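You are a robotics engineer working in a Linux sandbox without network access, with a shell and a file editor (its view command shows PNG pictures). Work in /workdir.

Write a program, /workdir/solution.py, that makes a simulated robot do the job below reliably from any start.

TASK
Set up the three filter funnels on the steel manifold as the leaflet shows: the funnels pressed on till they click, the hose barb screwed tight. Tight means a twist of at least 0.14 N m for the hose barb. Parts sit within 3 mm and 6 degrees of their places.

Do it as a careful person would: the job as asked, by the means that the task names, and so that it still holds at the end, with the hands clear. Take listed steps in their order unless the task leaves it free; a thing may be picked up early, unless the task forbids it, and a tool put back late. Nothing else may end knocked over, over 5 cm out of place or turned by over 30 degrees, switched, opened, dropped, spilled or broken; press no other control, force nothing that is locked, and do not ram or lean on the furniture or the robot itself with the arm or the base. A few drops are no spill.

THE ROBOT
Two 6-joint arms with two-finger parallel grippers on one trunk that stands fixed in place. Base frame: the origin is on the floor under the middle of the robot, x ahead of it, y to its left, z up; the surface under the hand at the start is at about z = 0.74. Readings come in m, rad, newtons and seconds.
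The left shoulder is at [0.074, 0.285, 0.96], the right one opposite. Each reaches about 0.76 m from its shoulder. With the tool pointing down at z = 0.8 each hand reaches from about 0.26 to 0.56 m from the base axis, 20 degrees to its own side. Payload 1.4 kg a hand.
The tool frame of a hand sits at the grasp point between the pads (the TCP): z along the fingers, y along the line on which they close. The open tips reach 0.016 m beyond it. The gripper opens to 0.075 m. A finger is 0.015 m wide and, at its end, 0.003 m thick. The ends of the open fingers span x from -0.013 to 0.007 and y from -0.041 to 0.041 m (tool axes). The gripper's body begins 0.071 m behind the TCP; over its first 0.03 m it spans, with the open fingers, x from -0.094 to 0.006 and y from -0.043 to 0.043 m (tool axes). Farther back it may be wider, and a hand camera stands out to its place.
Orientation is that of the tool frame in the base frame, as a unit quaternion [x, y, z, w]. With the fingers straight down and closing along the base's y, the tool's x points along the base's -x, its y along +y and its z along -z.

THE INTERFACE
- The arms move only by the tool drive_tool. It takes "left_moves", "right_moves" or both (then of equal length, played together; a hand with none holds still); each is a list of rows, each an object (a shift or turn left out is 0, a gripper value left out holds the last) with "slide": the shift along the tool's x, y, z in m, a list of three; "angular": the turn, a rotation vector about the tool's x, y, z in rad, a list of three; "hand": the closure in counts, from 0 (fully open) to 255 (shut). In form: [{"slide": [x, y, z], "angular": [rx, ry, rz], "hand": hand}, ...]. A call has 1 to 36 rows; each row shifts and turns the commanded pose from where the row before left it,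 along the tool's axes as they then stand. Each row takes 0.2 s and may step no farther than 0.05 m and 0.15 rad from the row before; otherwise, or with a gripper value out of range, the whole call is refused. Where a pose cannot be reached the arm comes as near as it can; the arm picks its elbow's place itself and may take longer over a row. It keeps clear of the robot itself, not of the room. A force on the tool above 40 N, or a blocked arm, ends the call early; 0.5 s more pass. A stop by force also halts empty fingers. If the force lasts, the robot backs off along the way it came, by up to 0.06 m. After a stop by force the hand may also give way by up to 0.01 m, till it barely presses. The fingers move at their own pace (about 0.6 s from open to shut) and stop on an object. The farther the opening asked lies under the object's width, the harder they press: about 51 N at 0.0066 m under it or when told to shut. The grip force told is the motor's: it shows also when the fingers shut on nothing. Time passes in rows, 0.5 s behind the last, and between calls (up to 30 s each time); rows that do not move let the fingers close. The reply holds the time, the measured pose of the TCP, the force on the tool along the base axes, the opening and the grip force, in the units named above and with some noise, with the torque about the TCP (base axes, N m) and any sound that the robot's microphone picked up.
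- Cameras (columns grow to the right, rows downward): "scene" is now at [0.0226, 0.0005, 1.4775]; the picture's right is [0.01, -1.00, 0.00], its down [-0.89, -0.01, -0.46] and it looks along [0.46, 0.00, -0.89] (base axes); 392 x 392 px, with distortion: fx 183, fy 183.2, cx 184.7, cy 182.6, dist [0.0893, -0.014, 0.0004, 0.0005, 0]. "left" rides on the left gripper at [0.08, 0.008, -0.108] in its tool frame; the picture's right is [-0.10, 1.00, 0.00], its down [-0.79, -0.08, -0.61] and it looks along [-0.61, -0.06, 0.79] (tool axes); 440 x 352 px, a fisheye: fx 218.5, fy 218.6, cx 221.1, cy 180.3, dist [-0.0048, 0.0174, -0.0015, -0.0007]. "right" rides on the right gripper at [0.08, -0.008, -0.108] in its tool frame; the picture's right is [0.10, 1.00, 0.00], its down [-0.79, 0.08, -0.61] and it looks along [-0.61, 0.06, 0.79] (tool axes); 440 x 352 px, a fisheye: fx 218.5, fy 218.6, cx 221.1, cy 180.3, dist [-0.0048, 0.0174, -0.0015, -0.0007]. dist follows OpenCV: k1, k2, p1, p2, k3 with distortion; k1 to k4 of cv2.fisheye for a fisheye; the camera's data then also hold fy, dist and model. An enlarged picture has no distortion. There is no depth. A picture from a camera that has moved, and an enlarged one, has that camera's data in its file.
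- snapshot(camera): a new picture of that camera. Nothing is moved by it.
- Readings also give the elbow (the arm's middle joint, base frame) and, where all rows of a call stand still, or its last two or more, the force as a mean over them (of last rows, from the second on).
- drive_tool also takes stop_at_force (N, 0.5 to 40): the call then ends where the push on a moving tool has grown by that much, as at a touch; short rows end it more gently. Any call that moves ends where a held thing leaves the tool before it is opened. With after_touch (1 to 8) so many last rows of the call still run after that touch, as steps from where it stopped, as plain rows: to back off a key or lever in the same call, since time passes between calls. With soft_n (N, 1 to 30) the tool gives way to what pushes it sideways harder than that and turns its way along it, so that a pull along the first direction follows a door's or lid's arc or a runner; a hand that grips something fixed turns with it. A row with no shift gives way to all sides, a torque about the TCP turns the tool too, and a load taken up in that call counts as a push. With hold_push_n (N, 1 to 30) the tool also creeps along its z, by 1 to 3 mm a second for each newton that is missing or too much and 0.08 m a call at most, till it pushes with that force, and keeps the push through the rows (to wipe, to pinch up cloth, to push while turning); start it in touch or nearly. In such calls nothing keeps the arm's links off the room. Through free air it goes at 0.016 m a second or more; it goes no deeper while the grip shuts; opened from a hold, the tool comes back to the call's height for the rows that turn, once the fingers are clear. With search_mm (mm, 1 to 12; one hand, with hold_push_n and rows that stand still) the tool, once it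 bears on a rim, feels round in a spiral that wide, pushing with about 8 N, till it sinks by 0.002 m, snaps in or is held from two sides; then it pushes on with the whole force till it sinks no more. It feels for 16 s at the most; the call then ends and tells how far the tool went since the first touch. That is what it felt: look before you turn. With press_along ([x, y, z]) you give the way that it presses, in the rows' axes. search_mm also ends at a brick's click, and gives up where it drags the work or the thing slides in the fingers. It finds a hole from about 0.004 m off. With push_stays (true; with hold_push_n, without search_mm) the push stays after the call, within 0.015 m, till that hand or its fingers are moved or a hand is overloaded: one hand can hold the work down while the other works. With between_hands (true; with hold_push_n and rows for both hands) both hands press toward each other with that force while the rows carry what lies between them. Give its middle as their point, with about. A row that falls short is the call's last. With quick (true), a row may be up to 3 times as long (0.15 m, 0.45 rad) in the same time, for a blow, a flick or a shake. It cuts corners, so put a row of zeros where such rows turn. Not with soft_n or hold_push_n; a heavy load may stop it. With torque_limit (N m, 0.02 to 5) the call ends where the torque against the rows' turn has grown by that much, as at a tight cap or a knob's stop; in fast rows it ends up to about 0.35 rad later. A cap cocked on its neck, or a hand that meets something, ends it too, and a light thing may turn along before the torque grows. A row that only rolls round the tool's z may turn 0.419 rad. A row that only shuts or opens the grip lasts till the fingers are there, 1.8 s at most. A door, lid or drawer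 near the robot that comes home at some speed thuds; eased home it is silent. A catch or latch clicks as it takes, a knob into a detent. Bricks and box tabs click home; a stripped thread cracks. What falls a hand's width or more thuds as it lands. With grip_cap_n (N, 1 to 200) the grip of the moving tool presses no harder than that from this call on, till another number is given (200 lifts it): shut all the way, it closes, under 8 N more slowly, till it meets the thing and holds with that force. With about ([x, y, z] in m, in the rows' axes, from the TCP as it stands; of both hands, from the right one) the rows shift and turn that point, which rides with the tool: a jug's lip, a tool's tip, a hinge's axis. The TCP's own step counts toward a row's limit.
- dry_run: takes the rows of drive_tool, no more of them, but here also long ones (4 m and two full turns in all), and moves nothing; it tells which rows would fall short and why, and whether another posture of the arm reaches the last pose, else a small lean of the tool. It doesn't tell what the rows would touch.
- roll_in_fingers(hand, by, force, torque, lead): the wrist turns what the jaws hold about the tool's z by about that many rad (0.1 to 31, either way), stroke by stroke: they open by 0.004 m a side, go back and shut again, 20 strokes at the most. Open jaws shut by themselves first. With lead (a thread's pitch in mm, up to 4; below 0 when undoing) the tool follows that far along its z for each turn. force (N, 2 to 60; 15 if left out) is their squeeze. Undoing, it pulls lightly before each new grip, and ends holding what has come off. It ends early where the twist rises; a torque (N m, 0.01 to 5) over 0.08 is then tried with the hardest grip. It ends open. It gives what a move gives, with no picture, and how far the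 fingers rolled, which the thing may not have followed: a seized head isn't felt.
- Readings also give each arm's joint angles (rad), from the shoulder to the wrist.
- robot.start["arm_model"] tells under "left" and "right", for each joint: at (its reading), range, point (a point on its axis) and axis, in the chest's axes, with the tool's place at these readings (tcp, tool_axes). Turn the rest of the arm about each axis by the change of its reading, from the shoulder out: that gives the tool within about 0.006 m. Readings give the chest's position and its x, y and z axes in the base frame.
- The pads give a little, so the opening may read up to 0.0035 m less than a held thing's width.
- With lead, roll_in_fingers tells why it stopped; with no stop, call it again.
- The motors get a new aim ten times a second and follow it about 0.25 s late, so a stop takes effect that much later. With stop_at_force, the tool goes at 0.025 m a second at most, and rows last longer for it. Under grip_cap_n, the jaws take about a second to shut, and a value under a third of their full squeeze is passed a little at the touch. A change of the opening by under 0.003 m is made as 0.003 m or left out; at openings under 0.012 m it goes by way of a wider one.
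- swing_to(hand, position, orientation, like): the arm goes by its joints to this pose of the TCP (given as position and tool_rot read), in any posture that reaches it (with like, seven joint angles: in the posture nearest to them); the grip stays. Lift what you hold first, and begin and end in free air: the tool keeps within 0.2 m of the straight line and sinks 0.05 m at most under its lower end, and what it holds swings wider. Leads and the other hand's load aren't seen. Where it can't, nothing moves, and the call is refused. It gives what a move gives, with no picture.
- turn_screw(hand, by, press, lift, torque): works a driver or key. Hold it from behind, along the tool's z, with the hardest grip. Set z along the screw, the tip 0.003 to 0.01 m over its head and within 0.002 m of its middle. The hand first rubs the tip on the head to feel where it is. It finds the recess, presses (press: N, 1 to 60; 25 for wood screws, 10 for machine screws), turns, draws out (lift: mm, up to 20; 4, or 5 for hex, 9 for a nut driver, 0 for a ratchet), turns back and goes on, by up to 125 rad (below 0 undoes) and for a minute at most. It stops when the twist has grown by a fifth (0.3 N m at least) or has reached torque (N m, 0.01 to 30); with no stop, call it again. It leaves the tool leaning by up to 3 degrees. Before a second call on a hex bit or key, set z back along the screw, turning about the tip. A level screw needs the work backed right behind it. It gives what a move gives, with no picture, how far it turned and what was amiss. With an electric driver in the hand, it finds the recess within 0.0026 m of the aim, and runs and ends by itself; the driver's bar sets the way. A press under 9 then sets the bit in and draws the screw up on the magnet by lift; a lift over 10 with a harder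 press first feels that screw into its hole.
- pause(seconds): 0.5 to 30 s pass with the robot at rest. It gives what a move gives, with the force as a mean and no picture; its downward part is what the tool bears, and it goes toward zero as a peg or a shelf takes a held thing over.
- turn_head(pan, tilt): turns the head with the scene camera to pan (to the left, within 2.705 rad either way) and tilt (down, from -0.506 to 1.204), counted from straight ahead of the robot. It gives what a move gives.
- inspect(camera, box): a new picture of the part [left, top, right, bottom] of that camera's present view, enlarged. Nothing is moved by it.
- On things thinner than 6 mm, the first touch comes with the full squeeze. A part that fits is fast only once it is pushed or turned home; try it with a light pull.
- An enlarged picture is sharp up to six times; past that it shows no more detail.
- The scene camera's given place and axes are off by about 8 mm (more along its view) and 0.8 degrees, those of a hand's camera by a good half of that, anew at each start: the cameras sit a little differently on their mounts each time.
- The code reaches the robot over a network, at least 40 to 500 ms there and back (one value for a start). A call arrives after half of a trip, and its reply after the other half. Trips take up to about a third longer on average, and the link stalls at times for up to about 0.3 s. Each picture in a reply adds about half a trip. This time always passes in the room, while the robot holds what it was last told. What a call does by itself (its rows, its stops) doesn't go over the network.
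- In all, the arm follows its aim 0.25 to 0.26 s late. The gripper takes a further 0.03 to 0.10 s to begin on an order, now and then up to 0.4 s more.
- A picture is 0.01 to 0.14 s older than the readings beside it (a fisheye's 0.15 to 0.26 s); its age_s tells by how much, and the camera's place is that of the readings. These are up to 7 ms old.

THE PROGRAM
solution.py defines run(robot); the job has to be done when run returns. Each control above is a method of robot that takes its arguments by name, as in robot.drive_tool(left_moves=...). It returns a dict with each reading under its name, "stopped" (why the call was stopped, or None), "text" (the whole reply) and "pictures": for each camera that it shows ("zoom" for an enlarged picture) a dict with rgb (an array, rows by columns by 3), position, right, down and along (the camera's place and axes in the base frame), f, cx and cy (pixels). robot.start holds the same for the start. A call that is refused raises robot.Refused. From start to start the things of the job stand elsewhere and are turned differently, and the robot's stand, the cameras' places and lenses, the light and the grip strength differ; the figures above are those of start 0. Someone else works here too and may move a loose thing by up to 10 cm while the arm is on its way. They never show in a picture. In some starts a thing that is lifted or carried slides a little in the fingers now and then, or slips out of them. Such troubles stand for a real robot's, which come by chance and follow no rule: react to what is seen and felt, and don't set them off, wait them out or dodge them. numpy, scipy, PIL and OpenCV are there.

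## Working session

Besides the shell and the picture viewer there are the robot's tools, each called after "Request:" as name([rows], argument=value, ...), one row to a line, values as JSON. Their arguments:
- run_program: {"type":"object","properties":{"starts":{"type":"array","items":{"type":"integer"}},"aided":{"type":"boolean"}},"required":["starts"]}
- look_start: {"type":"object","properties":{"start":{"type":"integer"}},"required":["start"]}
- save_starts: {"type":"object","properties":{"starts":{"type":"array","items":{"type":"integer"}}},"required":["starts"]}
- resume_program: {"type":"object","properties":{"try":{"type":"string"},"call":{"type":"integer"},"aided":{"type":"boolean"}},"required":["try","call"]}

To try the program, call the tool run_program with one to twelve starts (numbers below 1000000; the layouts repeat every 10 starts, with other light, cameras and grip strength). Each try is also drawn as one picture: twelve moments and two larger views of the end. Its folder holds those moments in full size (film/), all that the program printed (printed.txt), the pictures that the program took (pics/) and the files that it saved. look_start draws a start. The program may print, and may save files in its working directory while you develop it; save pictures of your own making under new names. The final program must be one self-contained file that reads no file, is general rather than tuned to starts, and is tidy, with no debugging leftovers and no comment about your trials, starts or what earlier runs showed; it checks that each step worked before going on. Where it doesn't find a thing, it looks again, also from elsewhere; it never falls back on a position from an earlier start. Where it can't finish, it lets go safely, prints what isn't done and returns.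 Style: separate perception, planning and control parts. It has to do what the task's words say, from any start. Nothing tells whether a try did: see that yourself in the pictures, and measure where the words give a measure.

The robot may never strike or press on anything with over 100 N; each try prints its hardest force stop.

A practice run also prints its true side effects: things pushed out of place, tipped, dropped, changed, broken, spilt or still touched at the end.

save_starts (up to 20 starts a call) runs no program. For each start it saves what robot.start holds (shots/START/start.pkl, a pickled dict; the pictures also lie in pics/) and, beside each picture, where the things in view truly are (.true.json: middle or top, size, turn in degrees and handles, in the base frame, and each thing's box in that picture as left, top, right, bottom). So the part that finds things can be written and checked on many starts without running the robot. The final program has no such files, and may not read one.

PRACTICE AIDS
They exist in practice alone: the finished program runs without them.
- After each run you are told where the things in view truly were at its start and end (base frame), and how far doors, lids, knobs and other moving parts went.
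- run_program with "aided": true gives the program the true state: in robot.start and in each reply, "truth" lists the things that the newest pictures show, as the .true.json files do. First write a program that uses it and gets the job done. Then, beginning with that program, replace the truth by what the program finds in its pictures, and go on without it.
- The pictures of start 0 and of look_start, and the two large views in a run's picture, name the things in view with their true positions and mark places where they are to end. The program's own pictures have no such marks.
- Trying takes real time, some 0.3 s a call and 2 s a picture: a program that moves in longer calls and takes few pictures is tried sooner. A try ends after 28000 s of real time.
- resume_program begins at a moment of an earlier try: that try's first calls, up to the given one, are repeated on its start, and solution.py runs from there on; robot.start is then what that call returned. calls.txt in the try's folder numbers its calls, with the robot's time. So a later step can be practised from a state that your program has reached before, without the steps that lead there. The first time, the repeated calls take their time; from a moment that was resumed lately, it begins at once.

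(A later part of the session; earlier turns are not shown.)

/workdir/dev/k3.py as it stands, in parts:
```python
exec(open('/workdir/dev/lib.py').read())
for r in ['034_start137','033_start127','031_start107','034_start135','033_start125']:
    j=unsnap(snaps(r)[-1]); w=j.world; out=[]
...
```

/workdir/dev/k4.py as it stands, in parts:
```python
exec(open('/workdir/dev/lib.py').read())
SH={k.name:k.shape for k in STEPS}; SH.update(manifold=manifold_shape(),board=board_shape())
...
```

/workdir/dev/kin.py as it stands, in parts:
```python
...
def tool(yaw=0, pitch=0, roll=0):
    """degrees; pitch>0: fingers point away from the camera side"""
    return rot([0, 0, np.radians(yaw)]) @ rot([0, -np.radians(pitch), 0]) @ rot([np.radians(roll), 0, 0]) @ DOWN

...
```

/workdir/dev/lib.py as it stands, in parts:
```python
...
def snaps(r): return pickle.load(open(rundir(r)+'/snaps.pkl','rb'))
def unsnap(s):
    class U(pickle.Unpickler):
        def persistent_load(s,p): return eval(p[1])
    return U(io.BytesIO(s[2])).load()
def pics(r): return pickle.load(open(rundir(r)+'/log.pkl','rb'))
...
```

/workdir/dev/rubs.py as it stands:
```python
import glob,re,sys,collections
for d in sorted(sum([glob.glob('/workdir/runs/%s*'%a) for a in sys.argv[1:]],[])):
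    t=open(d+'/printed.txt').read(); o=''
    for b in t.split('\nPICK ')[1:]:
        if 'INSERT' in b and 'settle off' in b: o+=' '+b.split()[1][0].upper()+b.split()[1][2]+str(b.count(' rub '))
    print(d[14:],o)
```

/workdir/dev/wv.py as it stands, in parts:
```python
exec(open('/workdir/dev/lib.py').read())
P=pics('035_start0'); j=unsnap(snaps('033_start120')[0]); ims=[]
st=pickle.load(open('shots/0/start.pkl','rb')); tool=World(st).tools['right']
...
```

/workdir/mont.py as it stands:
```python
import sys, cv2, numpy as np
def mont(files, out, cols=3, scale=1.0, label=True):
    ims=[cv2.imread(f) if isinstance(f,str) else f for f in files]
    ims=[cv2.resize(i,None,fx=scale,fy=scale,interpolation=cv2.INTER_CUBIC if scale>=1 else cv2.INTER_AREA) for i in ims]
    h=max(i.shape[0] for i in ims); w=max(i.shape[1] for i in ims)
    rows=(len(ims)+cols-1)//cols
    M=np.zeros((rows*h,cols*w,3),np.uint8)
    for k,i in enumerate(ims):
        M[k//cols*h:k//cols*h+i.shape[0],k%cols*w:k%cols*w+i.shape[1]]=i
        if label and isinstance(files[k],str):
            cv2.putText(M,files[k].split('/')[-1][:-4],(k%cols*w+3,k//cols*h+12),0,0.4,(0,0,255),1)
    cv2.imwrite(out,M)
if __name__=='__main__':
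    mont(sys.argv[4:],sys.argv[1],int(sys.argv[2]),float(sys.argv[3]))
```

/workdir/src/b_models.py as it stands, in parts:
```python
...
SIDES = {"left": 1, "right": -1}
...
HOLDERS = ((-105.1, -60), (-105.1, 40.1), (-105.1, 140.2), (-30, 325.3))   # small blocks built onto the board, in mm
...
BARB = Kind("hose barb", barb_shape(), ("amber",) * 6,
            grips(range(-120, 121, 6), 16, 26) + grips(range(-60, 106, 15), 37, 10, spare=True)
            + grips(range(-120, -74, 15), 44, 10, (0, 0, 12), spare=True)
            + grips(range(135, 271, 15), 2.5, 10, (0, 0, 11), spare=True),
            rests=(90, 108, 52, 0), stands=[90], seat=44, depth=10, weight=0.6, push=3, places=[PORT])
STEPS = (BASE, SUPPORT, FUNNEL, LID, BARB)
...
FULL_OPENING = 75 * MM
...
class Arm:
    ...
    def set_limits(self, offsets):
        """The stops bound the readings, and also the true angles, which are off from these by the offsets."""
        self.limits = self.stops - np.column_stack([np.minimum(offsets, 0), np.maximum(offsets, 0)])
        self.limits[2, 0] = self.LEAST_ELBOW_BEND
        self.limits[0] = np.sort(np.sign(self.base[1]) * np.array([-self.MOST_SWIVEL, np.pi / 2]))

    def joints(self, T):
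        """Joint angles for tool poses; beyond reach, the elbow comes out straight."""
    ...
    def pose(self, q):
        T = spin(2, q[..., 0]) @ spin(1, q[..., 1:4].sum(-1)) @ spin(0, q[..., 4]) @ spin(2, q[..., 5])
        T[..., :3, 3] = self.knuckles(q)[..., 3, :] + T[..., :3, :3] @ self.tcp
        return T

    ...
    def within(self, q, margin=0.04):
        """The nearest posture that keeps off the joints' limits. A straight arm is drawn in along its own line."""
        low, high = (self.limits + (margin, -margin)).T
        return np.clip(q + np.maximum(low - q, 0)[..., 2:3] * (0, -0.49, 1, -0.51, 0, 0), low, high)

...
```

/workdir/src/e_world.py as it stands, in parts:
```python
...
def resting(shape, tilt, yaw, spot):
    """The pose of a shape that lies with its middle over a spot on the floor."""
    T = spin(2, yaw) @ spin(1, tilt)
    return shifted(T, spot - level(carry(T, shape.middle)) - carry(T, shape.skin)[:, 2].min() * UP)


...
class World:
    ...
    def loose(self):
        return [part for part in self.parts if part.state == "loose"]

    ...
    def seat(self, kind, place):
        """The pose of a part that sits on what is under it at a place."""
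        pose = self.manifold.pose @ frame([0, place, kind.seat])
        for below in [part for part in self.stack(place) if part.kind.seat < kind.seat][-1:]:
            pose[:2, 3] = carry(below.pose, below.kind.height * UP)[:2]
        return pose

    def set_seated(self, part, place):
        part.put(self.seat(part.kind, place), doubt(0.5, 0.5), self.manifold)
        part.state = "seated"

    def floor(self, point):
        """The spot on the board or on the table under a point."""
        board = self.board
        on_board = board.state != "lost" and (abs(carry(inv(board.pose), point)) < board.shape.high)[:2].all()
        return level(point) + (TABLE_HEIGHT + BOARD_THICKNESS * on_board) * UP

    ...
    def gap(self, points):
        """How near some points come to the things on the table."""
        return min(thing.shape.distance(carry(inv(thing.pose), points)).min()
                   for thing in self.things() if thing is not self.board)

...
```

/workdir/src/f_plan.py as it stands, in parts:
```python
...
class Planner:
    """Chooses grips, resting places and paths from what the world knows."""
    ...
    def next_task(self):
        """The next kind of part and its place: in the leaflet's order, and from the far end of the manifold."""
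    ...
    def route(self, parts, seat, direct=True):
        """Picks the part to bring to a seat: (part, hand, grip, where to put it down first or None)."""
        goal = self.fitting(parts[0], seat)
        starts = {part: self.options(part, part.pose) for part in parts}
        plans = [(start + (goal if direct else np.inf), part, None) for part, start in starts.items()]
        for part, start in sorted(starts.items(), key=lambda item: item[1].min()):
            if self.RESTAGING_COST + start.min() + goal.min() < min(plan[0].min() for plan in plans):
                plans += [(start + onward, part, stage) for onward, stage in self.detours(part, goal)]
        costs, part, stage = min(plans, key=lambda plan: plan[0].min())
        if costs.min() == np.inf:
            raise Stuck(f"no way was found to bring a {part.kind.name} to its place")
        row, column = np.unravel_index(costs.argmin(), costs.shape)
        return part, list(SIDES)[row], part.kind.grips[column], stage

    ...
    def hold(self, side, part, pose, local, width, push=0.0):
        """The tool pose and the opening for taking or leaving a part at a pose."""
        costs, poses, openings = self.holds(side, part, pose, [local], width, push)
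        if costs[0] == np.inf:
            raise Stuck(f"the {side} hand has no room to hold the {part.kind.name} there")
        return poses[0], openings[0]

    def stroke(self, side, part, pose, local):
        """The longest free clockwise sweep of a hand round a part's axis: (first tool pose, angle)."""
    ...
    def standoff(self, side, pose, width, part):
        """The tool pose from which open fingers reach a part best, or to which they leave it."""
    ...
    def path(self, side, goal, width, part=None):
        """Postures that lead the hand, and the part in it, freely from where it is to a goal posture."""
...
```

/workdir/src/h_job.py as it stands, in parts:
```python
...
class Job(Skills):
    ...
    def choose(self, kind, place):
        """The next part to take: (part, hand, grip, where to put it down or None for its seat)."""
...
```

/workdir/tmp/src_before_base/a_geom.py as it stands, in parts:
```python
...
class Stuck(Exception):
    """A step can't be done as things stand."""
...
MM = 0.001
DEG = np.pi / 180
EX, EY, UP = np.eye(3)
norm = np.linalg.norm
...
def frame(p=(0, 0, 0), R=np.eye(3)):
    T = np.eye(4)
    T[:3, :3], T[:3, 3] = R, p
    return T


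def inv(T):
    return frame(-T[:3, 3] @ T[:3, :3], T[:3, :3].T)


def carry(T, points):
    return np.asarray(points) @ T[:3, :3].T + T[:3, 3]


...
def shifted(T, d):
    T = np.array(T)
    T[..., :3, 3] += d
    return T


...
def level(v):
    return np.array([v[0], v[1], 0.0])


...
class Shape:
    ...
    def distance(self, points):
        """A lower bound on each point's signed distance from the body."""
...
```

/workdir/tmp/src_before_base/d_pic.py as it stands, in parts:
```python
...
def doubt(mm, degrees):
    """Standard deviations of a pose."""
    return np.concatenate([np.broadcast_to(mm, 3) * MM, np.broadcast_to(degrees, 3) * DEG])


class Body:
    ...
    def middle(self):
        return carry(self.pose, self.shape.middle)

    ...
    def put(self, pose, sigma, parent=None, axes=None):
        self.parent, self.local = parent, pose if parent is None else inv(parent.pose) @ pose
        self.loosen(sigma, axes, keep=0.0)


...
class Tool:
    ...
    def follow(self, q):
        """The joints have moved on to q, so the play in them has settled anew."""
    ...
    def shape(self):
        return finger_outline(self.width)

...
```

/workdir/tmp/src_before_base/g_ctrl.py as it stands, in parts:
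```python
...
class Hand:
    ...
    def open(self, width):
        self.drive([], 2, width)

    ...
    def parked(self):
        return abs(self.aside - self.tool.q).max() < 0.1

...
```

Request:
run_program(starts=[131,132,147,138])

```text
start 131: the program ran to its end; ended at 1120 s after 463 calls; force stops 0; side effects: none; picture: runs/036_start131/film.png
truly, at the start (base frame, m): filter base middle [0.492, -0.313, 0.769], turned -90.0 degrees; filter support middle [0.305, 0.011, 0.758], turned -116.0 degrees; funnel lid middle [0.492, 0.175, 0.76], turned -90.0 degrees; filter base middle [0.384, -0.353, 0.769], turned -103.0 degrees; filter support middle [0.263, -0.13, 0.757], turned -89.0 degrees; funnel lid middle [0.399, 0.175, 0.76], turned -90.0 degrees; filter base middle [0.284, -0.288, 0.769], turned 99.0 degrees; filter support middle [0.32, -0.212, 0.757], turned 45.0 degrees; funnel lid middle [0.291, 0.2, 0.76], turned -36.0 degrees; filter funnel middle [0.482, -0.463, 0.773], turned -91.0 degrees; filter funnel middle [0.389, -0.503, 0.768], turned -151.0 degrees; filter funnel middle [0.306, -0.405, 0.783], turned -90.0 degrees; hose barb middle [0.512, 0.27, 0.761], turned -147.0 degrees; blue work board middle [0.427, -0.07, 0.75], turned -90.0 degrees; steel manifold middle [0.477, -0.07, 0.778], turned -90.0 degrees
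truly, at the end (base frame, m): filter base middle [0.477, -0.055, 0.811], turned -59.0 degrees; funnel lid middle [0.478, -0.056, 0.901], turned -112.0 degrees; filter base middle [0.477, 0.045, 0.811], turned -59.0 degrees; funnel lid middle [0.477, -0.155, 0.901], turned -119.0 degrees; filter base middle [0.477, -0.155, 0.811], turned 53.0 degrees; funnel lid middle [0.476, 0.045, 0.901], turned 2.0 degrees; filter funnel middle [0.477, -0.155, 0.86], turned -131.0 degrees; filter funnel middle [0.477, -0.055, 0.86], turned 165.0 degrees; filter funnel middle [0.477, 0.045, 0.86], turned 1.0 degrees; hose barb middle [0.476, -0.227, 0.816], turned -170.0 degrees
 SITS True [-0.7  0.1 -0.3] [-0.1 -0.2] The three funnels are set up and the hose barb is tight.

                                                                                                                                                                                                                                                                                                                                                                                                                                                                                                                                                                                                                                                                                                                                                                                                                                                                                                                                                                                                                                                                                                                                                                                                                                                                                                                                                                                                                                                                                                                                                                                                                                                                                        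                                                                                                                                                                                                                                                                                                                                                                                                                                                                                                                                                                                                                                                                                                                                                                                                        .

start 132: the program ran to its end; ended at 897 s after 413 calls; force stops 0; side effects: none; picture: runs/036_start132/film.png
truly, at the start (base frame, m): filter base middle [0.514, -0.293, 0.769], turned 15.0 degrees; filter support middle [0.332, 0.213, 0.757], turned 170.0 degrees; funnel lid middle [0.492, 0.175, 0.76], turned -90.0 degrees; filter base middle [0.42, -0.33, 0.769], turned 5.0 degrees; filter support middle [0.31, -0.067, 0.757], turned 108.0 degrees; funnel lid middle [0.331, 0.289, 0.76], turned 138.0 degrees; filter base middle [0.341, -0.351, 0.769], turned -157.0 degrees; filter support middle [0.33, -0.444, 0.757], turned -161.0 degrees; funnel lid middle [0.251, 0.061, 0.758], turned 81.0 degrees; filter funnel middle [0.483, -0.498, 0.768], turned 172.0 degrees; filter funnel middle [0.476, -0.416, 0.776], turned 116.0 degrees; filter funnel middle [0.351, -0.214, 0.776], turned -25.0 degrees; hose barb middle [0.46, 0.263, 0.761], turned -124.0 degrees; blue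 work board middle [0.427, -0.07, 0.75], turned -90.0 degrees; steel manifold middle [0.477, -0.07, 0.778], turned -90.0 degrees
truly, at the end (base frame, m): filter base middle [0.476, -0.055, 0.811], turned 44.0 degrees; funnel lid middle [0.476, -0.156, 0.901], turned -128.0 degrees; filter base middle [0.477, 0.045, 0.811], turned 46.0 degrees; funnel lid middle [0.475, -0.055, 0.901], turned 146.0 degrees; filter base middle [0.476, -0.156, 0.811], turned -120.0 degrees; funnel lid middle [0.478, 0.045, 0.901], turned -41.0 degrees; filter funnel middle [0.476, -0.156, 0.86], turned -73.0 degrees; filter funnel middle [0.477, 0.045, 0.86], turned 163.0 degrees; filter funnel middle [0.476, -0.055, 0.86], turned 149.0 degrees; hose barb middle [0.475, -0.227, 0.816], turned -109.0 degrees
    SITS True [0.1 0.3 0.1] [-0.1 -0.1] The three funnels are set up and the hose barb is tight.

                                                                                                                                                                                                                                                                                                                                                                                                                                                                                                                                                                                                                                                                                                                                                                                                                                                                                                                                                                                                                                                                                                                                                                                                                                                                                                                                                                                                                                                                                                                                                     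                                                                                                                                                                                                                                                                                                                                                                                                                                                                                                                                                                                                                                                                                                                                                                                                                                                                                                                                           .

start 147: the program ran to its end; ended at 1078 s after 455 calls; force stops 0; side effects: none; picture: runs/036_start147/film.png
truly, at the start (base frame, m): filter base middle [0.724, -0.267, 0.769], turned 157.0 degrees; filter support middle [0.512, 0.101, 0.757], turned 162.0 degrees; funnel lid middle [0.673, 0.209, 0.76], turned 15.0 degrees; filter base middle [0.453, -0.268, 0.769], turned 45.0 degrees; filter support middle [0.419, 0.138, 0.757], turned -90.0 degrees; funnel lid middle [0.461, 0.311, 0.76], turned -91.0 degrees; filter base middle [0.482, -0.05, 0.769], turned -51.0 degrees; filter support middle [0.403, -0.085, 0.75], turned -43.0 degrees; funnel lid middle [0.403, 0.052, 0.758], turned -112.0 degrees; filter funnel middle [0.573, -0.328, 0.776], turned -2.0 degrees; filter funnel middle [0.567, -0.49, 0.768], turned -112.0 degrees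; filter funnel middle [0.427, -0.413, 0.773], turned -33.0 degrees; hose barb middle [0.588, 0.33, 0.761], turned 160.0 degrees; blue work board middle [0.577, -0.02, 0.75], turned -90.0 degrees; steel manifold middle [0.627, -0.02, 0.778], turned -90.0 degrees
truly, at the end (base frame, m): filter base middle [0.631, -0.105, 0.811], turned -174.0 degrees; funnel lid middle [0.628, 0.095, 0.901], turned 7.0 degrees; filter base middle [0.63, -0.005, 0.811], turned 68.0 degrees; funnel lid middle [0.63, -0.005, 0.901], turned -113.0 degrees; filter base middle [0.628, 0.095, 0.811], turned -30.0 degrees; funnel lid middle [0.631, -0.104, 0.901], turned 172.0 degrees; filter funnel middle [0.628, 0.095, 0.86], turned 110.0 degrees; filter funnel middle [0.631, -0.105, 0.86], turned 127.0 degrees; filter funnel middle [0.63, -0.005, 0.86], turned 151.0 degrees; hose barb middle [0.632, -0.177, 0.816], turned -92.0 degrees
 SITS True [-0.5 -0.2 -0.4] [-0.0 -0.0] The three funnels are set up and the hose barb is tight.

                                                                                                                                                                                                                                                                                                                                                                                                                                                                                                                                                                                                                                                                                                                                                                                                                                                                                                                                                                                                                                                                                                                                                                                                                                                                                                                                                                                                                    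                                                                                                                                                                                                                                                                                                                                                                                                                                                                                                                                                                                                                                                                                                                                                                                                                                                                                                                                                                                                                                                                            .

start 138: the program ran to its end; ended at 1069 s after 437 calls; force stops 0; side effects: none; picture: runs/036_start138/film.png
truly, at the start (base frame, m): filter base middle [0.556, -0.309, 0.769], turned -21.0 degrees; filter support middle [0.341, 0.099, 0.758], turned 2.0 degrees; funnel lid middle [0.511, 0.179, 0.76], turned -127.0 degrees; filter base middle [0.299, -0.447, 0.769], turned 25.0 degrees; filter support middle [0.379, -0.134, 0.757], turned 97.0 degrees; funnel lid middle [0.25, 0.019, 0.758], turned -73.0 degrees; filter base middle [0.358, -0.236, 0.769], turned -4.0 degrees; filter support middle [0.416, -0.353, 0.757], turned 66.0 degrees; funnel lid middle [0.301, 0.288, 0.76], turned 180.0 degrees; filter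 funnel middle [0.562, -0.382, 0.776], turned 14.0 degrees; filter funnel middle [0.429, -0.502, 0.768], turned -161.0 degrees; filter funnel middle [0.272, -0.304, 0.775], turned 78.0 degrees; hose barb middle [0.431, 0.223, 0.761], turned -158.0 degrees; blue work board middle [0.427, -0.07, 0.75], turned -90.0 degrees; steel manifold middle [0.477, -0.07, 0.778], turned -90.0 degrees
truly, at the end (base frame, m): filter base middle [0.478, -0.155, 0.811], turned 54.0 degrees; funnel lid middle [0.478, -0.154, 0.901], turned -179.0 degrees; filter base middle [0.477, -0.055, 0.811], turned 113.0 degrees; funnel lid middle [0.478, 0.045, 0.901], turned -176.0 degrees; filter base middle [0.478, 0.045, 0.811], turned 12.0 degrees; funnel lid middle [0.477, -0.055, 0.901], turned -158.0 degrees; filter funnel middle [0.477, -0.055, 0.86], turned 66.0 degrees; filter funnel middle [0.478, -0.155, 0.86], turned -168.0 degrees; filter funnel middle [0.478, 0.045, 0.86], turned 144.0 degrees; hose barb middle [0.477, -0.227, 0.816], turned -79.0 degrees
 SITS True [-0.1 -0.2 -0.1] [-0.1  0.0] The three funnels are set up and the hose barb is tight.

                                                                                                                                                                                                                                                                                                                                                                                                                                                                                                                                                                                                                                                                                                                                                                                                                                                                                                                                                                                                                                                                                                                                                                                                                                                                                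                                                                                                                                                                                                                                                                                                                                                                                                                                                                                                                                                                                                                                                                                                                                                                                                                                                                                                                                                                                                                                                                                                                                                                                                                .
```

```bash
cd /workdir; cat > dev/tr.sh <<'EOF'
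#!/bin/bash
for d in runs/$1*; do echo "${d:5} $(grep -oE 'Trying again.*|Going on.*|Not done.*' $d/printed.txt | sed -E 's/Trying again: //; s/the (right|left) arm stopped short: //; s/stopped in row.*left the tool.*/SLIP/' | cut -c1-80 | uniq -c | tr -s ' ' | tr '\n' ';')"; done
EOF
chmod +x dev/tr.sh; dev/tr.sh 036; python3 dev/rubs.py 036; cat > dev/synth.py <<'EOF'
exec(open('/workdir/dev/lib.py').read())
RUNS=['033_start120','036_start131','036_start132','034_start123','034_start124','034_start135','033_start126','036_start147','036_start138','034_start129']
def first(r):
    for s in snaps(r):
        j=unsnap(s)
        if len(j.world.loose())>=12: return j
def layout(seed):
    rng=np.random.default_rng(seed)
    j=unsnap(snaps(RUNS[rng.integers(10)])[-1]); w=j.world; j.planner.snags={s:[] for s in SIDES}
    for side,t in w.tools.items():
        t.weights[6:12]=rng.normal(0,[.4,1.2,1.5,3.5,1.5,2.5])*DEG; t.weights[:6]=0; t.arm.set_limits(t.weights[6:12]); t.follow(j.hands[side].aside); t.width=.075
    p=[p for p in pics(RUNS[rng.integers(10)]) if len(p['things'])==15][0]; B=[T for n,s,T in p['things'] if n=='board'][0]
    c=np.array([rng.choice([.427,.477,.527,.577],p=[.35,.2,.2,.25]),rng.choice([-.07,-.02,.03]),.748])
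    w.board.put(frame(c),doubt(1,1)); w.manifold.put(frame(c+[.05,.015,0]),doubt(1,1))
    for part in w.parts: part.state='lost'; part.fetches=0
    for part,(n,s,T) in zip(w.parts,p['things'][2:]):
        k=part.kind; assert k.name==n
        for it in range(3000):
            rel=level(carry(inv(B)@T,k.shape.middle)+rng.normal(0,.035+it*2e-5,3)); spot=c+rel
            if rel[0]<-.178 or rel[0]>.157 or min(norm(spot[:2]-[.074,y]) for y in (.285,-.285))>.655: continue
            U=resting(k.shape,k.rests[0],rng.uniform(0,2*np.pi),w.floor(spot)); pts=carry(U,k.shape.skin)
            if pts[:,2].min()<.745 and w.board.shape.distance(carry(inv(w.board.pose),pts)).min()<0: U=shifted(U,.006*UP); pts=carry(U,k.shape.skin)
            m=carry(inv(w.manifold.pose),pts)
            if ((abs(m[:,0])<.06)&(m[:,1]>-.195)&(m[:,1]<.165)).any(): continue
            if w.gap(pts)>.012 and norm(carry(inv(w.board.pose),pts)[:,None,:2]-np.array(HOLDERS)*MM,axis=-1).min()>.02: break
        part.put(U,doubt(1,1)); part.state='loose'
    return j
def go(j,side,T,width,part=None):
    t=j.world.tools[side]
    for o,h in j.hands.items():
        if o!=side and not h.parked(): j.planner.path(o,h.aside,h.tool.width); h.tool.follow(h.aside)
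    q=t.arm.within(t.joints(T)); j.planner.path(side,q,width,part); t.follow(q); t.width=width
def play(j):
    w=j.world; pl=j.planner; out=''; j.look_at=lambda p:None; fails=0; n=0
    while pl.next_task():
        kind,y=pl.next_task(); seat=w.seat(kind,y); part=None; n+=1
        try:
            if n>8: raise Stuck('LOOP')
            part,side,g,stage=j.choose(kind,y); t=w.tools[side]; home=part.pose
            T,op=pl.hold(side,part,part.pose,g.local,g.width); go(j,side,pl.standoff(side,T,FULL_OPENING,part),FULL_OPENING)
            e=t.joints(T)[2]; t.follow(t.arm.within(t.joints(shifted(T,.035*UP)))); part.put(t.pose@g.local,doubt(1,1),t); part.state='held'
            T,op=pl.hold(side,part,seat if stage is None else stage,g.local,g.width,kind.push*(stage is None)); sw=''
            if stage is None and kind is BARB: T,sw=pl.stroke(side,part,seat,g.local); sw='/%d'%(sw/DEG)
            go(j,side,shifted(T,.038*UP),g.width,part); t.follow(t.joints(T))
            out+='%s%s%d%s%s%s%s'%('BSFLH'[STEPS.index(part.kind)],side[0],round(g.pitch/DEG),sw,'(p%.2f)'%e*int(e<.4),'(e%.2f)'%t.q[2]*int(t.q[2]<.5),' ' if stage is None else '>')
            part.put(T@g.local,doubt(1,1)); part.state='loose'; t.follow(t.joints(pl.standoff(side,T,op,part))); t.width=op
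            if stage is None: w.set_seated(part,y); fails=n=0
        except Stuck as e:
            if part and part.state=='held': part.put(home,doubt(1,1)); part.state='loose'; t.follow(j.hands[side].aside)
            fails+=1; out+='!%s '%str(e).replace('was found to bring a','')[:24]*(fails==1)
            if fails>3:
                p=[p for p in w.loose() if p.kind is kind]; out+='GIVEUP%s '%[(p.middle[:2].round(3).tolist(),int(np.arctan2(p.pose[1,2],p.pose[0,2])/DEG)) for p in p]; w.set_seated(p[0],y); fails=n=0
    return out
if 'synth' in sys.argv[0]:
    Planner.lowered=lambda s,side,c,*a:c
    for seed in range(int(sys.argv[1]),int(sys.argv[2])):
        t0=time.time(); j=layout(seed); print(seed,j.world.board.pose[:2,3],play(j),'t%.0f'%(time.time()-t0),flush=True)
EOF
export OMP_NUM_THREADS=1; python3 dev/synth.py 0 30 > tmp/s1 2>&1 & python3 dev/synth.py 30 60 > tmp/s2 2>&1; wait
```

```text
036_start131  1 the filter support lies otherwise than it seemed.; 1 SLIP; 1 the hose barb lies otherwise than it seemed.; 1 SLIP;
036_start132 
036_start138 
036_start147 
036_start131  Bs0 Bs0 Bs0 Sp0 Sp0 Sp0 Fn0 Fn0 Fn1 Ld0 Ld0 Ld0 Br2
036_start132  Bs0 Bs0 Bs0 Sp0 Sp0 Sp0 Fn2 Fn0 Fn0 Ld1 Ld0 Ld0 Br0
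036_start138  Bs0 Bs0 Bs0 Sp1 Sp0 Sp0 Fn0 Fn0 Fn0 Ld0 Ld0 Ld0 Br2
036_start147  Bs0 Bs0 Bs0 Sp0 Sp0 Sp0 Fn0 Fn0 Fn0 Ld0 Ld0 Ld0 Br1
Still running in the background as job /tmp/bash_jobs.1000/24950f331e69 (pid 4844).
```

```bash
cd /workdir; cat tmp/s1 tmp/s2
```

```text
0 [0.43 0.03] Bl35 Br25 Br15 Sl15 Sr15 Sl25 Fr60 Fr-48 Fr102>Fr60 Ll35 Lr35 Ll-25 Hl-54>Hr60/90  t90
1 [ 0.58 -0.07] Fr78>Br55 Br45 Br50 Sr45 Sl50 Sr45 Fr84 Fr60 Fr135>Fr78 Lr50 Ll20>Lr50 Ll50 Hl-84>Hr-48>Hr60/52  t122
2 [0.53 0.03] Bl50 Br45 Br35 Sl25 Sl30 Sr35 Fl72 Fr84 Fr-48 Lr40 Ll40 Ll30 Hl-48>Hr60/75  t127
3 [ 0.53 -0.07] Br45 Br35 Br30 Sr30 Sl35 Sr35 Fr54 Fr60 Fr120>Fr66 Ll15>Lr45 Ll45 Ll40 Hl-54>Hr60/67  t168
4 [0.58 0.03] Br35>Bl35 Br50 Br45 Sr45 Sl40 Sr50 Fr60>Fl36 Fr60 Fr96 Lr45 Ll50 Ll45 Hl-84>Hl-48>Hr60/67  t269
5 [ 0.58 -0.07] Br50 Br40 Br35 Sl40 Sr45 Sr35 Fr72 Fr84 Fr78 Lr45 Lr50 Ll45 Hl-54>Hr60/59  t35
6 [ 0.58 -0.07] Fr60>Br55 Br45 Br50 Sr45 Sr45 Sl50 Fr42>Fl48 Fr-78>Fr60 Fr60 Ll40>Lr45 Ll40>Lr50 Ll50 Hl72>Hr-48>Hr60/52  t188
7 [ 0.48 -0.02] Fr-96>Br40 Br30 Br20 Sr25 Sr30 Sl25 Fr66 Fr-42 Fr-54 Lr30 Ll40 Ll30 Hl120>Hr60/82  t85
30 [ 0.48 -0.07] Br40 Br30 Br25 Sl30 Sr30 Sr25 Fr84 Fr72 Fr90 Lr30 Ll45 Ll35 Hl102>Hr120>Hr60/67  t222
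31 [ 0.43 -0.07] Br30 Br20 Br10 Sl20 Sr10 Sl30 Fr60 Fr78 Fr-48 Lr20 Ll35 Ll25 Hl-54>Hr60/75  t50
32 [ 0.58 -0.02] Bl50 Br45 Br40 Sl40 Sr40 Sr45 Fr90 Fr84 Fr-54 Lr45 Ll50 Ll45 Hl-48>Hr60/59  t178
33 [ 0.43 -0.07] Br30 Br20 Br5 Sl15 Sr20 Sr10 Fr60 Fr60 Fr78 Ll45 Ll30 Lr40 Hl-54>Hr60/75  t47
34 [0.43 0.03] Fr90>Bl35 Br30 Br15 Sr20 Sl25 Sl15 Fr60 Fr66 Fr-48 Ll40 Ll30 Ll20 Hl-54>Hr60/90  t83
35 [0.43 0.03] Br45 Br30 Br20 Sl15 Sl25 Sr25 Fr54 Fr84 Fr-48 Ll40 Ll30 Ll20 Hl-48>Hr60/82  t89
36 [ 0.58 -0.02] Br50 Br45 Br35 Sl45 Sr45 Sr40 Fr84 Fr60 Fr-54 Lr45 Ll50 Ll45 Hl135>Hr60/59  t165
37 [0.43 0.03] Bl15 Br30 Br20 Sr25 Sl15 Sl20 Fr66 Fr66 Fr60 Ll40 Ll30 Ll20 Hl-48>Hr60/82  t44
38 [ 0.48 -0.07] Fr84>Br35 Br25 Br30 Sr20 Sr30 Sl25 Fl-54 Fr54 Fr-48 Lr45 Ll45 Ll30 Hl-84>Hr60/75  t81
39 [ 0.43 -0.07] Fr-90>Lr30>Br30 Br20 Br20 Sr10 Sl20 Sr15 Fr54 Fr-42 Fr108>Fr60 Lr40 Ll40 Ll25 Hl90>Hr60/75  t146
```

```bash
sleep 575
```

```text
(no output)
```

```bash
sleep 575
```

```text
(no output)
```

```bash
sleep 575
```

```text
(no output)
```

```bash
sleep 575
```

```text
(no output)
```

```bash
cd /workdir; for i in $(seq 57); do pgrep -f synth.py >/dev/null || break; sleep 10; done; cat tmp/s1 tmp/s2 | wc -l; cat tmp/s1 tmp/s2 | grep -E '!|\(|Error'
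```

```text
55
53 [ 0.53 -0.02] Bl45 Br40 Br30 Sr30 Sl30 Sr40 Fr54 Fr-48>Fr36 Fr-54 Ll50 Ll45 Ll35 Hl120(e0.46)>Hr60/75  t133
```

```bash
cd /workdir; for i in $(seq 57); do pgrep -f "synth.py [0-9]" >/dev/null || break; sleep 10; done; cat tmp/s1 tmp/s2 | wc -l; cat tmp/s1 tmp/s2 | grep -E '!|Error'
```

```text
59
```

Request:
run_program(starts=[140,143,144,145,146,149,157,155])

```text
start 140: the program ran to its end; ended at 906 s after 398 calls; force stops 0; side effects: none; picture: runs/037_start140/film.png
truly, at the start (base frame, m): filter base middle [0.492, -0.213, 0.769], turned -90.0 degrees; filter support middle [0.253, 0.174, 0.75], turned -9.0 degrees; funnel lid middle [0.541, 0.265, 0.76], turned 136.0 degrees; filter base middle [0.368, -0.216, 0.769], turned 66.0 degrees; filter support middle [0.325, -0.066, 0.757], turned -177.0 degrees; funnel lid middle [0.285, 0.355, 0.76], turned 65.0 degrees; filter base middle [0.264, -0.25, 0.769], turned 64.0 degrees; filter support middle [0.37, 0.18, 0.757], turned 91.0 degrees; funnel lid middle [0.381, 0.274, 0.76], turned 131.0 degrees; filter funnel middle [0.415, -0.376, 0.768], turned 171.0 degrees; filter funnel middle [0.504, -0.411, 0.768], turned -106.0 degrees; filter funnel middle [0.284, -0.365, 0.773], turned -85.0 degrees; hose barb middle [0.465, 0.462, 0.753], turned -106.0 degrees; blue work board middle [0.427, 0.03, 0.75], turned -90.0 degrees; steel manifold middle [0.477, 0.03, 0.778], turned -90.0 degrees
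truly, at the end (base frame, m): filter base middle [0.477, 0.044, 0.811], turned -61.0 degrees; funnel lid middle [0.477, 0.044, 0.901], turned 113.0 degrees; filter base middle [0.477, 0.145, 0.811], turned 109.0 degrees; funnel lid middle [0.477, 0.145, 0.901], turned -25.0 degrees; filter base middle [0.476, -0.056, 0.811], turned 3.0 degrees; funnel lid middle [0.476, -0.056, 0.901], turned 101.0 degrees; filter funnel middle [0.476, -0.056, 0.86], turned -13.0 degrees; filter funnel middle [0.477, 0.145, 0.86], turned 172.0 degrees; filter funnel middle [0.477, 0.044, 0.86], turned 161.0 degrees; hose barb middle [0.476, -0.128, 0.816], turned 116.0 degrees
 SITS True [-0.6  0.5 -0.2] [-0.1 -0.0] The three funnels are set up and the hose barb is tight.

                                                                                                                                                                                                                                                                                                                                                                                                                                                                                                                                                                                                                                                                                                                                                                                                                                                                                                                                                                                                                                                                                                                                                                                                                                                                                                                                                                                                                                                                                                                                                                                                                                                                                            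                                                                                                                                                                                                                                                                                                                                                                                                                                                                                                                                                                                                                                                                                                                                                                                                    .

start 143: the program ran to its end; ended at 964 s after 401 calls; force stops 0; side effects: none; picture: runs/037_start143/film.png
truly, at the start (base frame, m): filter base middle [0.525, -0.216, 0.769], turned 91.0 degrees; filter support middle [0.3, -0.101, 0.757], turned -142.0 degrees; funnel lid middle [0.492, 0.275, 0.76], turned -90.0 degrees; filter base middle [0.419, -0.225, 0.769], turned 16.0 degrees; filter support middle [0.376, -0.046, 0.757], turned -4.0 degrees; funnel lid middle [0.399, 0.275, 0.76], turned -90.0 degrees; filter base middle [0.326, -0.232, 0.769], turned 175.0 degrees; filter support middle [0.342, 0.21, 0.757], turned 179.0 degrees; funnel lid middle [0.295, 0.301, 0.76], turned -166.0 degrees; filter funnel middle [0.542, -0.394, 0.767], turned -168.0 degrees; filter funnel middle [0.466, -0.343, 0.776], turned 6.0 degrees; filter funnel middle [0.314, -0.317, 0.776], turned -175.0 degrees; hose barb middle [0.504, 0.366, 0.761], turned 134.0 degrees; blue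 work board middle [0.427, 0.03, 0.75], turned -90.0 degrees; steel manifold middle [0.477, 0.03, 0.778], turned -90.0 degrees
truly, at the end (base frame, m): filter base middle [0.475, 0.044, 0.811], turned 117.0 degrees; funnel lid middle [0.474, -0.056, 0.901], turned -128.0 degrees; filter base middle [0.476, 0.145, 0.811], turned 53.0 degrees; funnel lid middle [0.476, 0.044, 0.901], turned -105.0 degrees; filter base middle [0.474, -0.056, 0.811], turned 159.0 degrees; funnel lid middle [0.477, 0.145, 0.901], turned -129.0 degrees; filter funnel middle [0.476, 0.145, 0.86], turned 167.0 degrees; filter funnel middle [0.475, 0.044, 0.86], turned 165.0 degrees; filter funnel middle [0.474, -0.056, 0.86], turned 180.0 degrees; hose barb middle [0.472, -0.128, 0.816], turned -87.0 degrees
 SITS True [-0.5  0.0 -0.1] [-0.1 -0.1] The three funnels are set up and the hose barb is tight.

                                                                                                                                                                                                                                                                                                                                                                                                                                                                                                                                                                                                                                                                                                                                                                                                                                                                                                                                                                                                                                                                                                                                                                                                                                                                                                                                                                                                                                                                                                                                                         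                                                                                                                                                                                                                                                                                                                                                                                                                                                                                                                                                                                                                                                                                                                                                                                                                                                                                                                                       .

start 144: the program ran to its end; ended at 916 s after 400 calls; force stops 0; side effects: none; picture: runs/037_start144/film.png
truly, at the start (base frame, m): filter base middle [0.579, -0.238, 0.769], turned -3.0 degrees; filter support middle [0.287, 0.09, 0.757], turned -77.0 degrees; funnel lid middle [0.492, 0.225, 0.76], turned -90.0 degrees; filter base middle [0.399, -0.263, 0.769], turned -90.0 degrees; filter support middle [0.271, 0.024, 0.757], turned 82.0 degrees; funnel lid middle [0.348, 0.372, 0.758], turned -2.0 degrees; filter base middle [0.27, -0.228, 0.769], turned -110.0 degrees; filter support middle [0.386, -0.181, 0.757], turned -101.0 degrees; funnel lid middle [0.267, 0.282, 0.76], turned 30.0 degrees; filter funnel middle [0.503, -0.441, 0.768], turned -153.0 degrees; filter funnel middle [0.409, -0.369, 0.776], turned -121.0 degrees;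 filter funnel middle [0.268, -0.334, 0.775], turned -80.0 degrees; hose barb middle [0.432, 0.37, 0.753], turned 19.0 degrees; blue work board middle [0.427, -0.02, 0.75], turned -90.0 degrees; steel manifold middle [0.477, -0.02, 0.778], turned -90.0 degrees
truly, at the end (base frame, m): filter base middle [0.477, -0.005, 0.811], turned 15.0 degrees; funnel lid middle [0.476, -0.105, 0.901], turned -110.0 degrees; filter base middle [0.477, 0.094, 0.811], turned -61.0 degrees; funnel lid middle [0.477, -0.004, 0.901], turned -83.0 degrees; filter base middle [0.477, -0.106, 0.811], turned -154.0 degrees; funnel lid middle [0.477, 0.094, 0.901], turned 82.0 degrees; filter funnel middle [0.477, -0.106, 0.86], turned -91.0 degrees; filter funnel middle [0.477, -0.005, 0.86], turned 166.0 degrees; filter funnel middle [0.477, 0.094, 0.86], turned 162.0 degrees; hose barb middle [0.477, -0.178, 0.816], turned 155.0 degrees
 SITS True [-0.4 -0.4 -0.3] [ 0.1 -0.0] The three funnels are set up and the hose barb is tight.

                                                                                                                                                                                                                                                                                                                                                                                                                                                                                                                                                                                                                                                                                                                                                                                                                                                                                                                                                                                                                                                                                                                                                                                                                                                                                                                                                                                                                  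                                                                                                                                                                                                                                                                                                                                                                                                                                                                                                                                                                                                                                                                                                                                                                                                                                                                                                                                                                                                                                                                              .

start 145: the program ran to its end; ended at 1276 s after 506 calls; force stops 0; side effects: none; picture: runs/037_start145/film.png
truly, at the start (base frame, m): filter base middle [0.635, -0.194, 0.769], turned -159.0 degrees; filter support middle [0.457, 0.189, 0.758], turned 52.0 degrees; funnel lid middle [0.681, 0.086, 0.76], turned 176.0 degrees; filter base middle [0.491, -0.226, 0.769], turned 24.0 degrees; filter support middle [0.392, -0.107, 0.757], turned 95.0 degrees; funnel lid middle [0.517, 0.273, 0.76], turned -96.0 degrees; filter base middle [0.472, -0.048, 0.769], turned 175.0 degrees; filter support middle [0.391, 0.063, 0.758], turned -137.0 degrees; funnel lid middle [0.405, 0.382, 0.76], turned 81.0 degrees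; filter funnel middle [0.634, -0.327, 0.776], turned 26.0 degrees; filter funnel middle [0.486, -0.331, 0.776], turned 23.0 degrees; filter funnel middle [0.349, -0.327, 0.773], turned 129.0 degrees; hose barb middle [0.535, 0.413, 0.753], turned 158.0 degrees; blue work board middle [0.527, 0.03, 0.75], turned -90.0 degrees; steel manifold middle [0.577, 0.03, 0.778], turned -90.0 degrees
truly, at the end (base frame, m): filter base middle [0.579, -0.055, 0.811], turned -176.0 degrees; funnel lid middle [0.58, -0.055, 0.901], turned 149.0 degrees; filter base middle [0.578, 0.045, 0.811], turned 49.0 degrees; funnel lid middle [0.578, 0.146, 0.901], turned -103.0 degrees; filter base middle [0.578, 0.145, 0.811], turned -153.0 degrees; funnel lid middle [0.578, 0.046, 0.901], turned 43.0 degrees; filter funnel middle [0.579, -0.055, 0.86], turned -137.0 degrees; filter funnel middle [0.578, 0.045, 0.86], turned 172.0 degrees; filter funnel middle [0.578, 0.145, 0.86], turned 169.0 degrees; hose barb middle [0.579, -0.127, 0.816], turned -56.0 degrees
 SITS True [-0.4  0.5 -0.2] [-0.0 -0.1] The three funnels are set up and the hose barb is tight.

                                                                                                                                                                                                                                                                                                                                                                                                                                                                                                                                                                                                                                                                                                                                                                                                                                                                                                                                                                                                                                                                                                                                                                                                                                                                               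                                                                                                                                                                                                                                                                                                                                                                                                                                                                                                                                                                                                                                                                                                                                                                                                                                                                                                                                                                                                                                                                                                                                                                                                                 .

start 146: the program ran to its end; ended at 1030 s after 442 calls; force stops 0; side effects: none; picture: runs/037_start146/film.png
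truly, at the start (base frame, m): filter base middle [0.559, -0.242, 0.769], turned 100.0 degrees; filter support middle [0.423, 0.122, 0.757], turned -107.0 degrees; funnel lid middle [0.61, 0.207, 0.76], turned -65.0 degrees; filter base middle [0.425, -0.265, 0.769], turned -98.0 degrees; filter support middle [0.38, -0.014, 0.757], turned 179.0 degrees; funnel lid middle [0.308, 0.066, 0.76], turned 93.0 degrees; filter base middle [0.33, -0.238, 0.769], turned -170.0 degrees; filter support middle [0.438, -0.115, 0.757], turned -4.0 degrees; funnel lid middle [0.321, 0.265, 0.76], turned -15.0 degrees; filter funnel middle [0.593, -0.346, 0.776], turned -10.0 degrees; filter funnel middle [0.416, -0.534, 0.768], turned 71.0 degrees; filter funnel middle [0.34, -0.411, 0.773], turned -37.0 degrees; hose barb middle [0.487, 0.348, 0.761], turned 4.0 degrees; blue work board middle [0.477, -0.02, 0.75], turned -90.0 degrees; steel manifold middle [0.527, -0.02, 0.778], turned -90.0 degrees
truly, at the end (base frame, m): filter base middle [0.527, -0.006, 0.811], turned 119.0 degrees; funnel lid middle [0.527, -0.005, 0.901], turned -87.0 degrees; filter base middle [0.527, 0.095, 0.811], turned -71.0 degrees; funnel lid middle [0.527, -0.105, 0.901], turned 16.0 degrees; filter base middle [0.527, -0.105, 0.811], turned -104.0 degrees; funnel lid middle [0.527, 0.094, 0.901], turned 23.0 degrees; filter funnel middle [0.527, -0.105, 0.86], turned -173.0 degrees; filter funnel middle [0.527, 0.095, 0.86], turned 64.0 degrees; filter funnel middle [0.527, -0.006, 0.86], turned 163.0 degrees; hose barb middle [0.526, -0.177, 0.816], turned 140.0 degrees
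 SITS True [-0.6 -0.8 -0.3] [-0.1  0.0] The three funnels are set up and the hose barb is tight.

                                                                                                                                                                                                                                                                                                                                                                                                                                                                                                                                                                                                                                                                                                                                                                                                                                                                                                                                                                                                                                                                                                                                                                                                                                                                                                                                                                                                                                                                                                                                                                                                                                                                                                                                                                                                                                                                                                                                                                                                                                                                                                                                                                                                                                                                                                                                                                                              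                                                                                                  .

start 149: the program ran to its end; ended at 990 s after 418 calls; force stops 0; side effects: none; picture: runs/037_start149/film.png
truly, at the start (base frame, m): filter base middle [0.582, -0.227, 0.769], turned 179.0 degrees; filter support middle [0.319, 0.309, 0.757], turned -144.0 degrees; funnel lid middle [0.558, 0.176, 0.76], turned 47.0 degrees; filter base middle [0.399, -0.313, 0.769], turned -90.0 degrees; filter support middle [0.296, -0.054, 0.758], turned -108.0 degrees; funnel lid middle [0.377, 0.069, 0.76], turned -94.0 degrees; filter base middle [0.306, -0.313, 0.769], turned -90.0 degrees; filter support middle [0.284, -0.426, 0.757], turned 60.0 degrees; funnel lid middle [0.366, 0.185, 0.76], turned 35.0 degrees; filter funnel middle [0.447, -0.394, 0.776], turned 95.0 degrees; filter funnel middle [0.433, -0.497, 0.768], turned 159.0 degrees; filter funnel middle [0.309, -0.226, 0.776], turned -69.0 degrees; hose barb middle [0.379, 0.292, 0.761], turned -80.0 degrees; blue work board middle [0.427, -0.07, 0.75], turned -90.0 degrees; steel manifold middle [0.477, -0.07, 0.778], turned -90.0 degrees
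truly, at the end (base frame, m): filter base middle [0.477, 0.044, 0.811], turned -155.0 degrees; funnel lid middle [0.477, 0.044, 0.901], turned 39.0 degrees; filter base middle [0.478, -0.055, 0.811], turned -56.0 degrees; funnel lid middle [0.478, -0.156, 0.901], turned -124.0 degrees; filter base middle [0.479, -0.156, 0.811], turned -30.0 degrees; funnel lid middle [0.479, -0.054, 0.901], turned -10.0 degrees; filter funnel middle [0.478, -0.055, 0.86], turned -138.0 degrees; filter funnel middle [0.479, -0.156, 0.86], turned -84.0 degrees; filter funnel middle [0.477, 0.044, 0.86], turned 167.0 degrees; hose barb middle [0.479, -0.227, 0.816], turned -102.0 degrees
 SITS True [-0.4 -0.4 -0.4] [-0.2  0.1] The three funnels are set up and the hose barb is tight.

                                                                                                                                                                                                                                                                                                                                                                                                                                                                                                                                                                                                                                                                                                                                                                                                                                                                                                                                                                                                                                                                                                                                                                                                                                                                                                                                                                                                                                                                                                                                                                                                                                                                                    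                                                                                                                                                                                                                                                                                                                                                                                                                                                                                                                                                                                                                                                                                                                                                                                                            .

start 157: the program ran to its end; ended at 1227 s after 503 calls; force stops 0; side effects: none; picture: runs/037_start157/film.png
truly, at the start (base frame, m): filter base middle [0.724, -0.267, 0.769], turned 157.0 degrees; filter support middle [0.512, 0.101, 0.757], turned 162.0 degrees; funnel lid middle [0.673, 0.209, 0.76], turned 15.0 degrees; filter base middle [0.453, -0.268, 0.769], turned 45.0 degrees; filter support middle [0.419, 0.138, 0.757], turned -90.0 degrees; funnel lid middle [0.461, 0.311, 0.76], turned -91.0 degrees; filter base middle [0.482, -0.05, 0.769], turned -51.0 degrees; filter support middle [0.403, -0.085, 0.75], turned -43.0 degrees; funnel lid middle [0.403, 0.052, 0.758], turned -112.0 degrees; filter funnel middle [0.573, -0.328, 0.776], turned -2.0 degrees; filter funnel middle [0.567, -0.49, 0.768], turned -112.0 degrees; filter funnel middle [0.427, -0.413, 0.773], turned -33.0 degrees; hose barb middle [0.588, 0.33, 0.761], turned 160.0 degrees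; blue work board middle [0.577, -0.02, 0.75], turned -90.0 degrees; steel manifold middle [0.627, -0.02, 0.778], turned -90.0 degrees
truly, at the end (base frame, m): filter base middle [0.628, -0.105, 0.811], turned -172.0 degrees; funnel lid middle [0.629, 0.095, 0.901], turned 7.0 degrees; filter base middle [0.629, -0.005, 0.811], turned 70.0 degrees; funnel lid middle [0.629, -0.005, 0.901], turned -114.0 degrees; filter base middle [0.629, 0.095, 0.811], turned -40.0 degrees; funnel lid middle [0.629, -0.105, 0.901], turned 158.0 degrees; filter funnel middle [0.629, 0.095, 0.86], turned 114.0 degrees; filter funnel middle [0.628, -0.105, 0.86], turned 127.0 degrees; filter funnel middle [0.629, -0.005, 0.86], turned 149.0 degrees; hose barb middle [0.628, -0.177, 0.816], turned -93.0 degrees
 SITS True [-0.3 -0.3 -1.2] [-0.6 -0.3] The three funnels are set up and the hose barb is tight.

                                                                                                                                                                                                                                                                                                                                                                                                                                                                                                                                                                                                                                                                                                                                                                                                                                                                                                                                                                                                                                                                                                                                                                                                                                                                                                                                                                                                                                                                                                                                                 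                                                                                                                                                                                                                                                                                                                                                                                                                                                                                                                                                                                                                                                                                                                                                                                                                                                                                                                                               .

start 155: the program ran to its end; ended at 1219 s after 471 calls; force stops 0; side effects: none; picture: runs/037_start155/film.png
truly, at the start (base frame, m): filter base middle [0.635, -0.194, 0.769], turned -159.0 degrees; filter support middle [0.458, 0.188, 0.758], turned 52.0 degrees; funnel lid middle [0.681, 0.086, 0.76], turned 176.0 degrees; filter base middle [0.491, -0.226, 0.769], turned 24.0 degrees; filter support middle [0.392, -0.107, 0.757], turned 95.0 degrees; funnel lid middle [0.517, 0.273, 0.76], turned -96.0 degrees; filter base middle [0.472, -0.048, 0.769], turned 175.0 degrees; filter support middle [0.391, 0.063, 0.758], turned -137.0 degrees; funnel lid middle [0.405, 0.382, 0.76], turned 81.0 degrees; filter funnel middle [0.634, -0.328, 0.776], turned 26.0 degrees; filter funnel middle [0.485, -0.331, 0.776], turned 23.0 degrees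; filter funnel middle [0.349, -0.327, 0.773], turned 129.0 degrees; hose barb middle [0.535, 0.413, 0.753], turned 158.0 degrees; blue work board middle [0.527, 0.03, 0.75], turned -90.0 degrees; steel manifold middle [0.577, 0.03, 0.778], turned -90.0 degrees
truly, at the end (base frame, m): filter base middle [0.579, -0.055, 0.811], turned -143.0 degrees; funnel lid middle [0.579, -0.056, 0.901], turned 154.0 degrees; filter base middle [0.578, 0.045, 0.811], turned 48.0 degrees; funnel lid middle [0.577, 0.144, 0.901], turned -104.0 degrees; filter base middle [0.577, 0.144, 0.811], turned -162.0 degrees; funnel lid middle [0.578, 0.046, 0.901], turned 44.0 degrees; filter funnel middle [0.579, -0.055, 0.86], turned -163.0 degrees; filter funnel middle [0.578, 0.045, 0.86], turned 178.0 degrees; filter funnel middle [0.577, 0.144, 0.86], turned -179.0 degrees; hose barb middle [0.579, -0.127, 0.816], turned -49.0 degrees
 SITS True [-0.0 -0.6 -0.2] [-0.0 -0.0] The three funnels are set up and the hose barb is tight.

                                                                                                                                                                                                                                                                                                                                                                                                                                                                                                                                                                                                                                                                                                                                                                                                                                                                                                                                                                                                                                                                                                                                                                                                                                                                                                                                                                                                                 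                                                                                                                                                                                                                                                                                                                                                                                                                                                                                                                                                                                                                                                                                                                                                                                                                                                                                                                                                                                                                                                                               .
```

```bash
cd /workdir; dev/tr.sh 037; python3 dev/rubs.py 037
```

```text
037_start140  1 the filter funnel is no longer where it was.;
037_start143 
037_start144 
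037_start145  2 SLIP;
037_start146  1 SLIP; 1 the hose barb is no longer where it was.;
037_start149 
037_start155 
037_start157  3 the hose barb lies otherwise than it seemed.;
037_start140  Bs0 Bs0 Bs0 Sp0 Sp1 Sp0 Fn0 Fn0 Fn0 Ld0 Ld0 Ld0 Br1
037_start143  Bs0 Bs0 Bs0 Sp0 Sp0 Sp0 Fn1 Fn0 Fn0 Ld0 Ld0 Ld0 Br0
037_start144  Bs0 Bs0 Bs0 Sp0 Sp0 Sp0 Fn0 Fn0 Fn0 Ld0 Ld0 Ld0 Br1
037_start145  Bs0 Bs0 Bs0 Sp0 Sp1 Sp0 Fn0 Fn0 Fn0 Ld1 Ld0 Ld0 Br0
037_start146  Bs0 Bs0 Bs0 Sp0 Sp0 Sp0 Fn0 Fn1 Fn1 Ld0 Ld0 Ld0 Br1
037_start149  Bs0 Bs0 Bs0 Sp0 Sp0 Sp0 Fn0 Fn0 Fn0 Ld0 Ld0 Ld0 Br0
037_start155  Bs0 Bs0 Bs0 Sp0 Sp1 Sp0 Fn0 Fn1 Fn0 Ld0 Ld1 Ld0 Br2
037_start157  Bs0 Bs0 Bs0 Sp0 Sp0 Sp0 Fn0 Fn0 Fn0 Ld0 Ld0 Ld0 Br1
```

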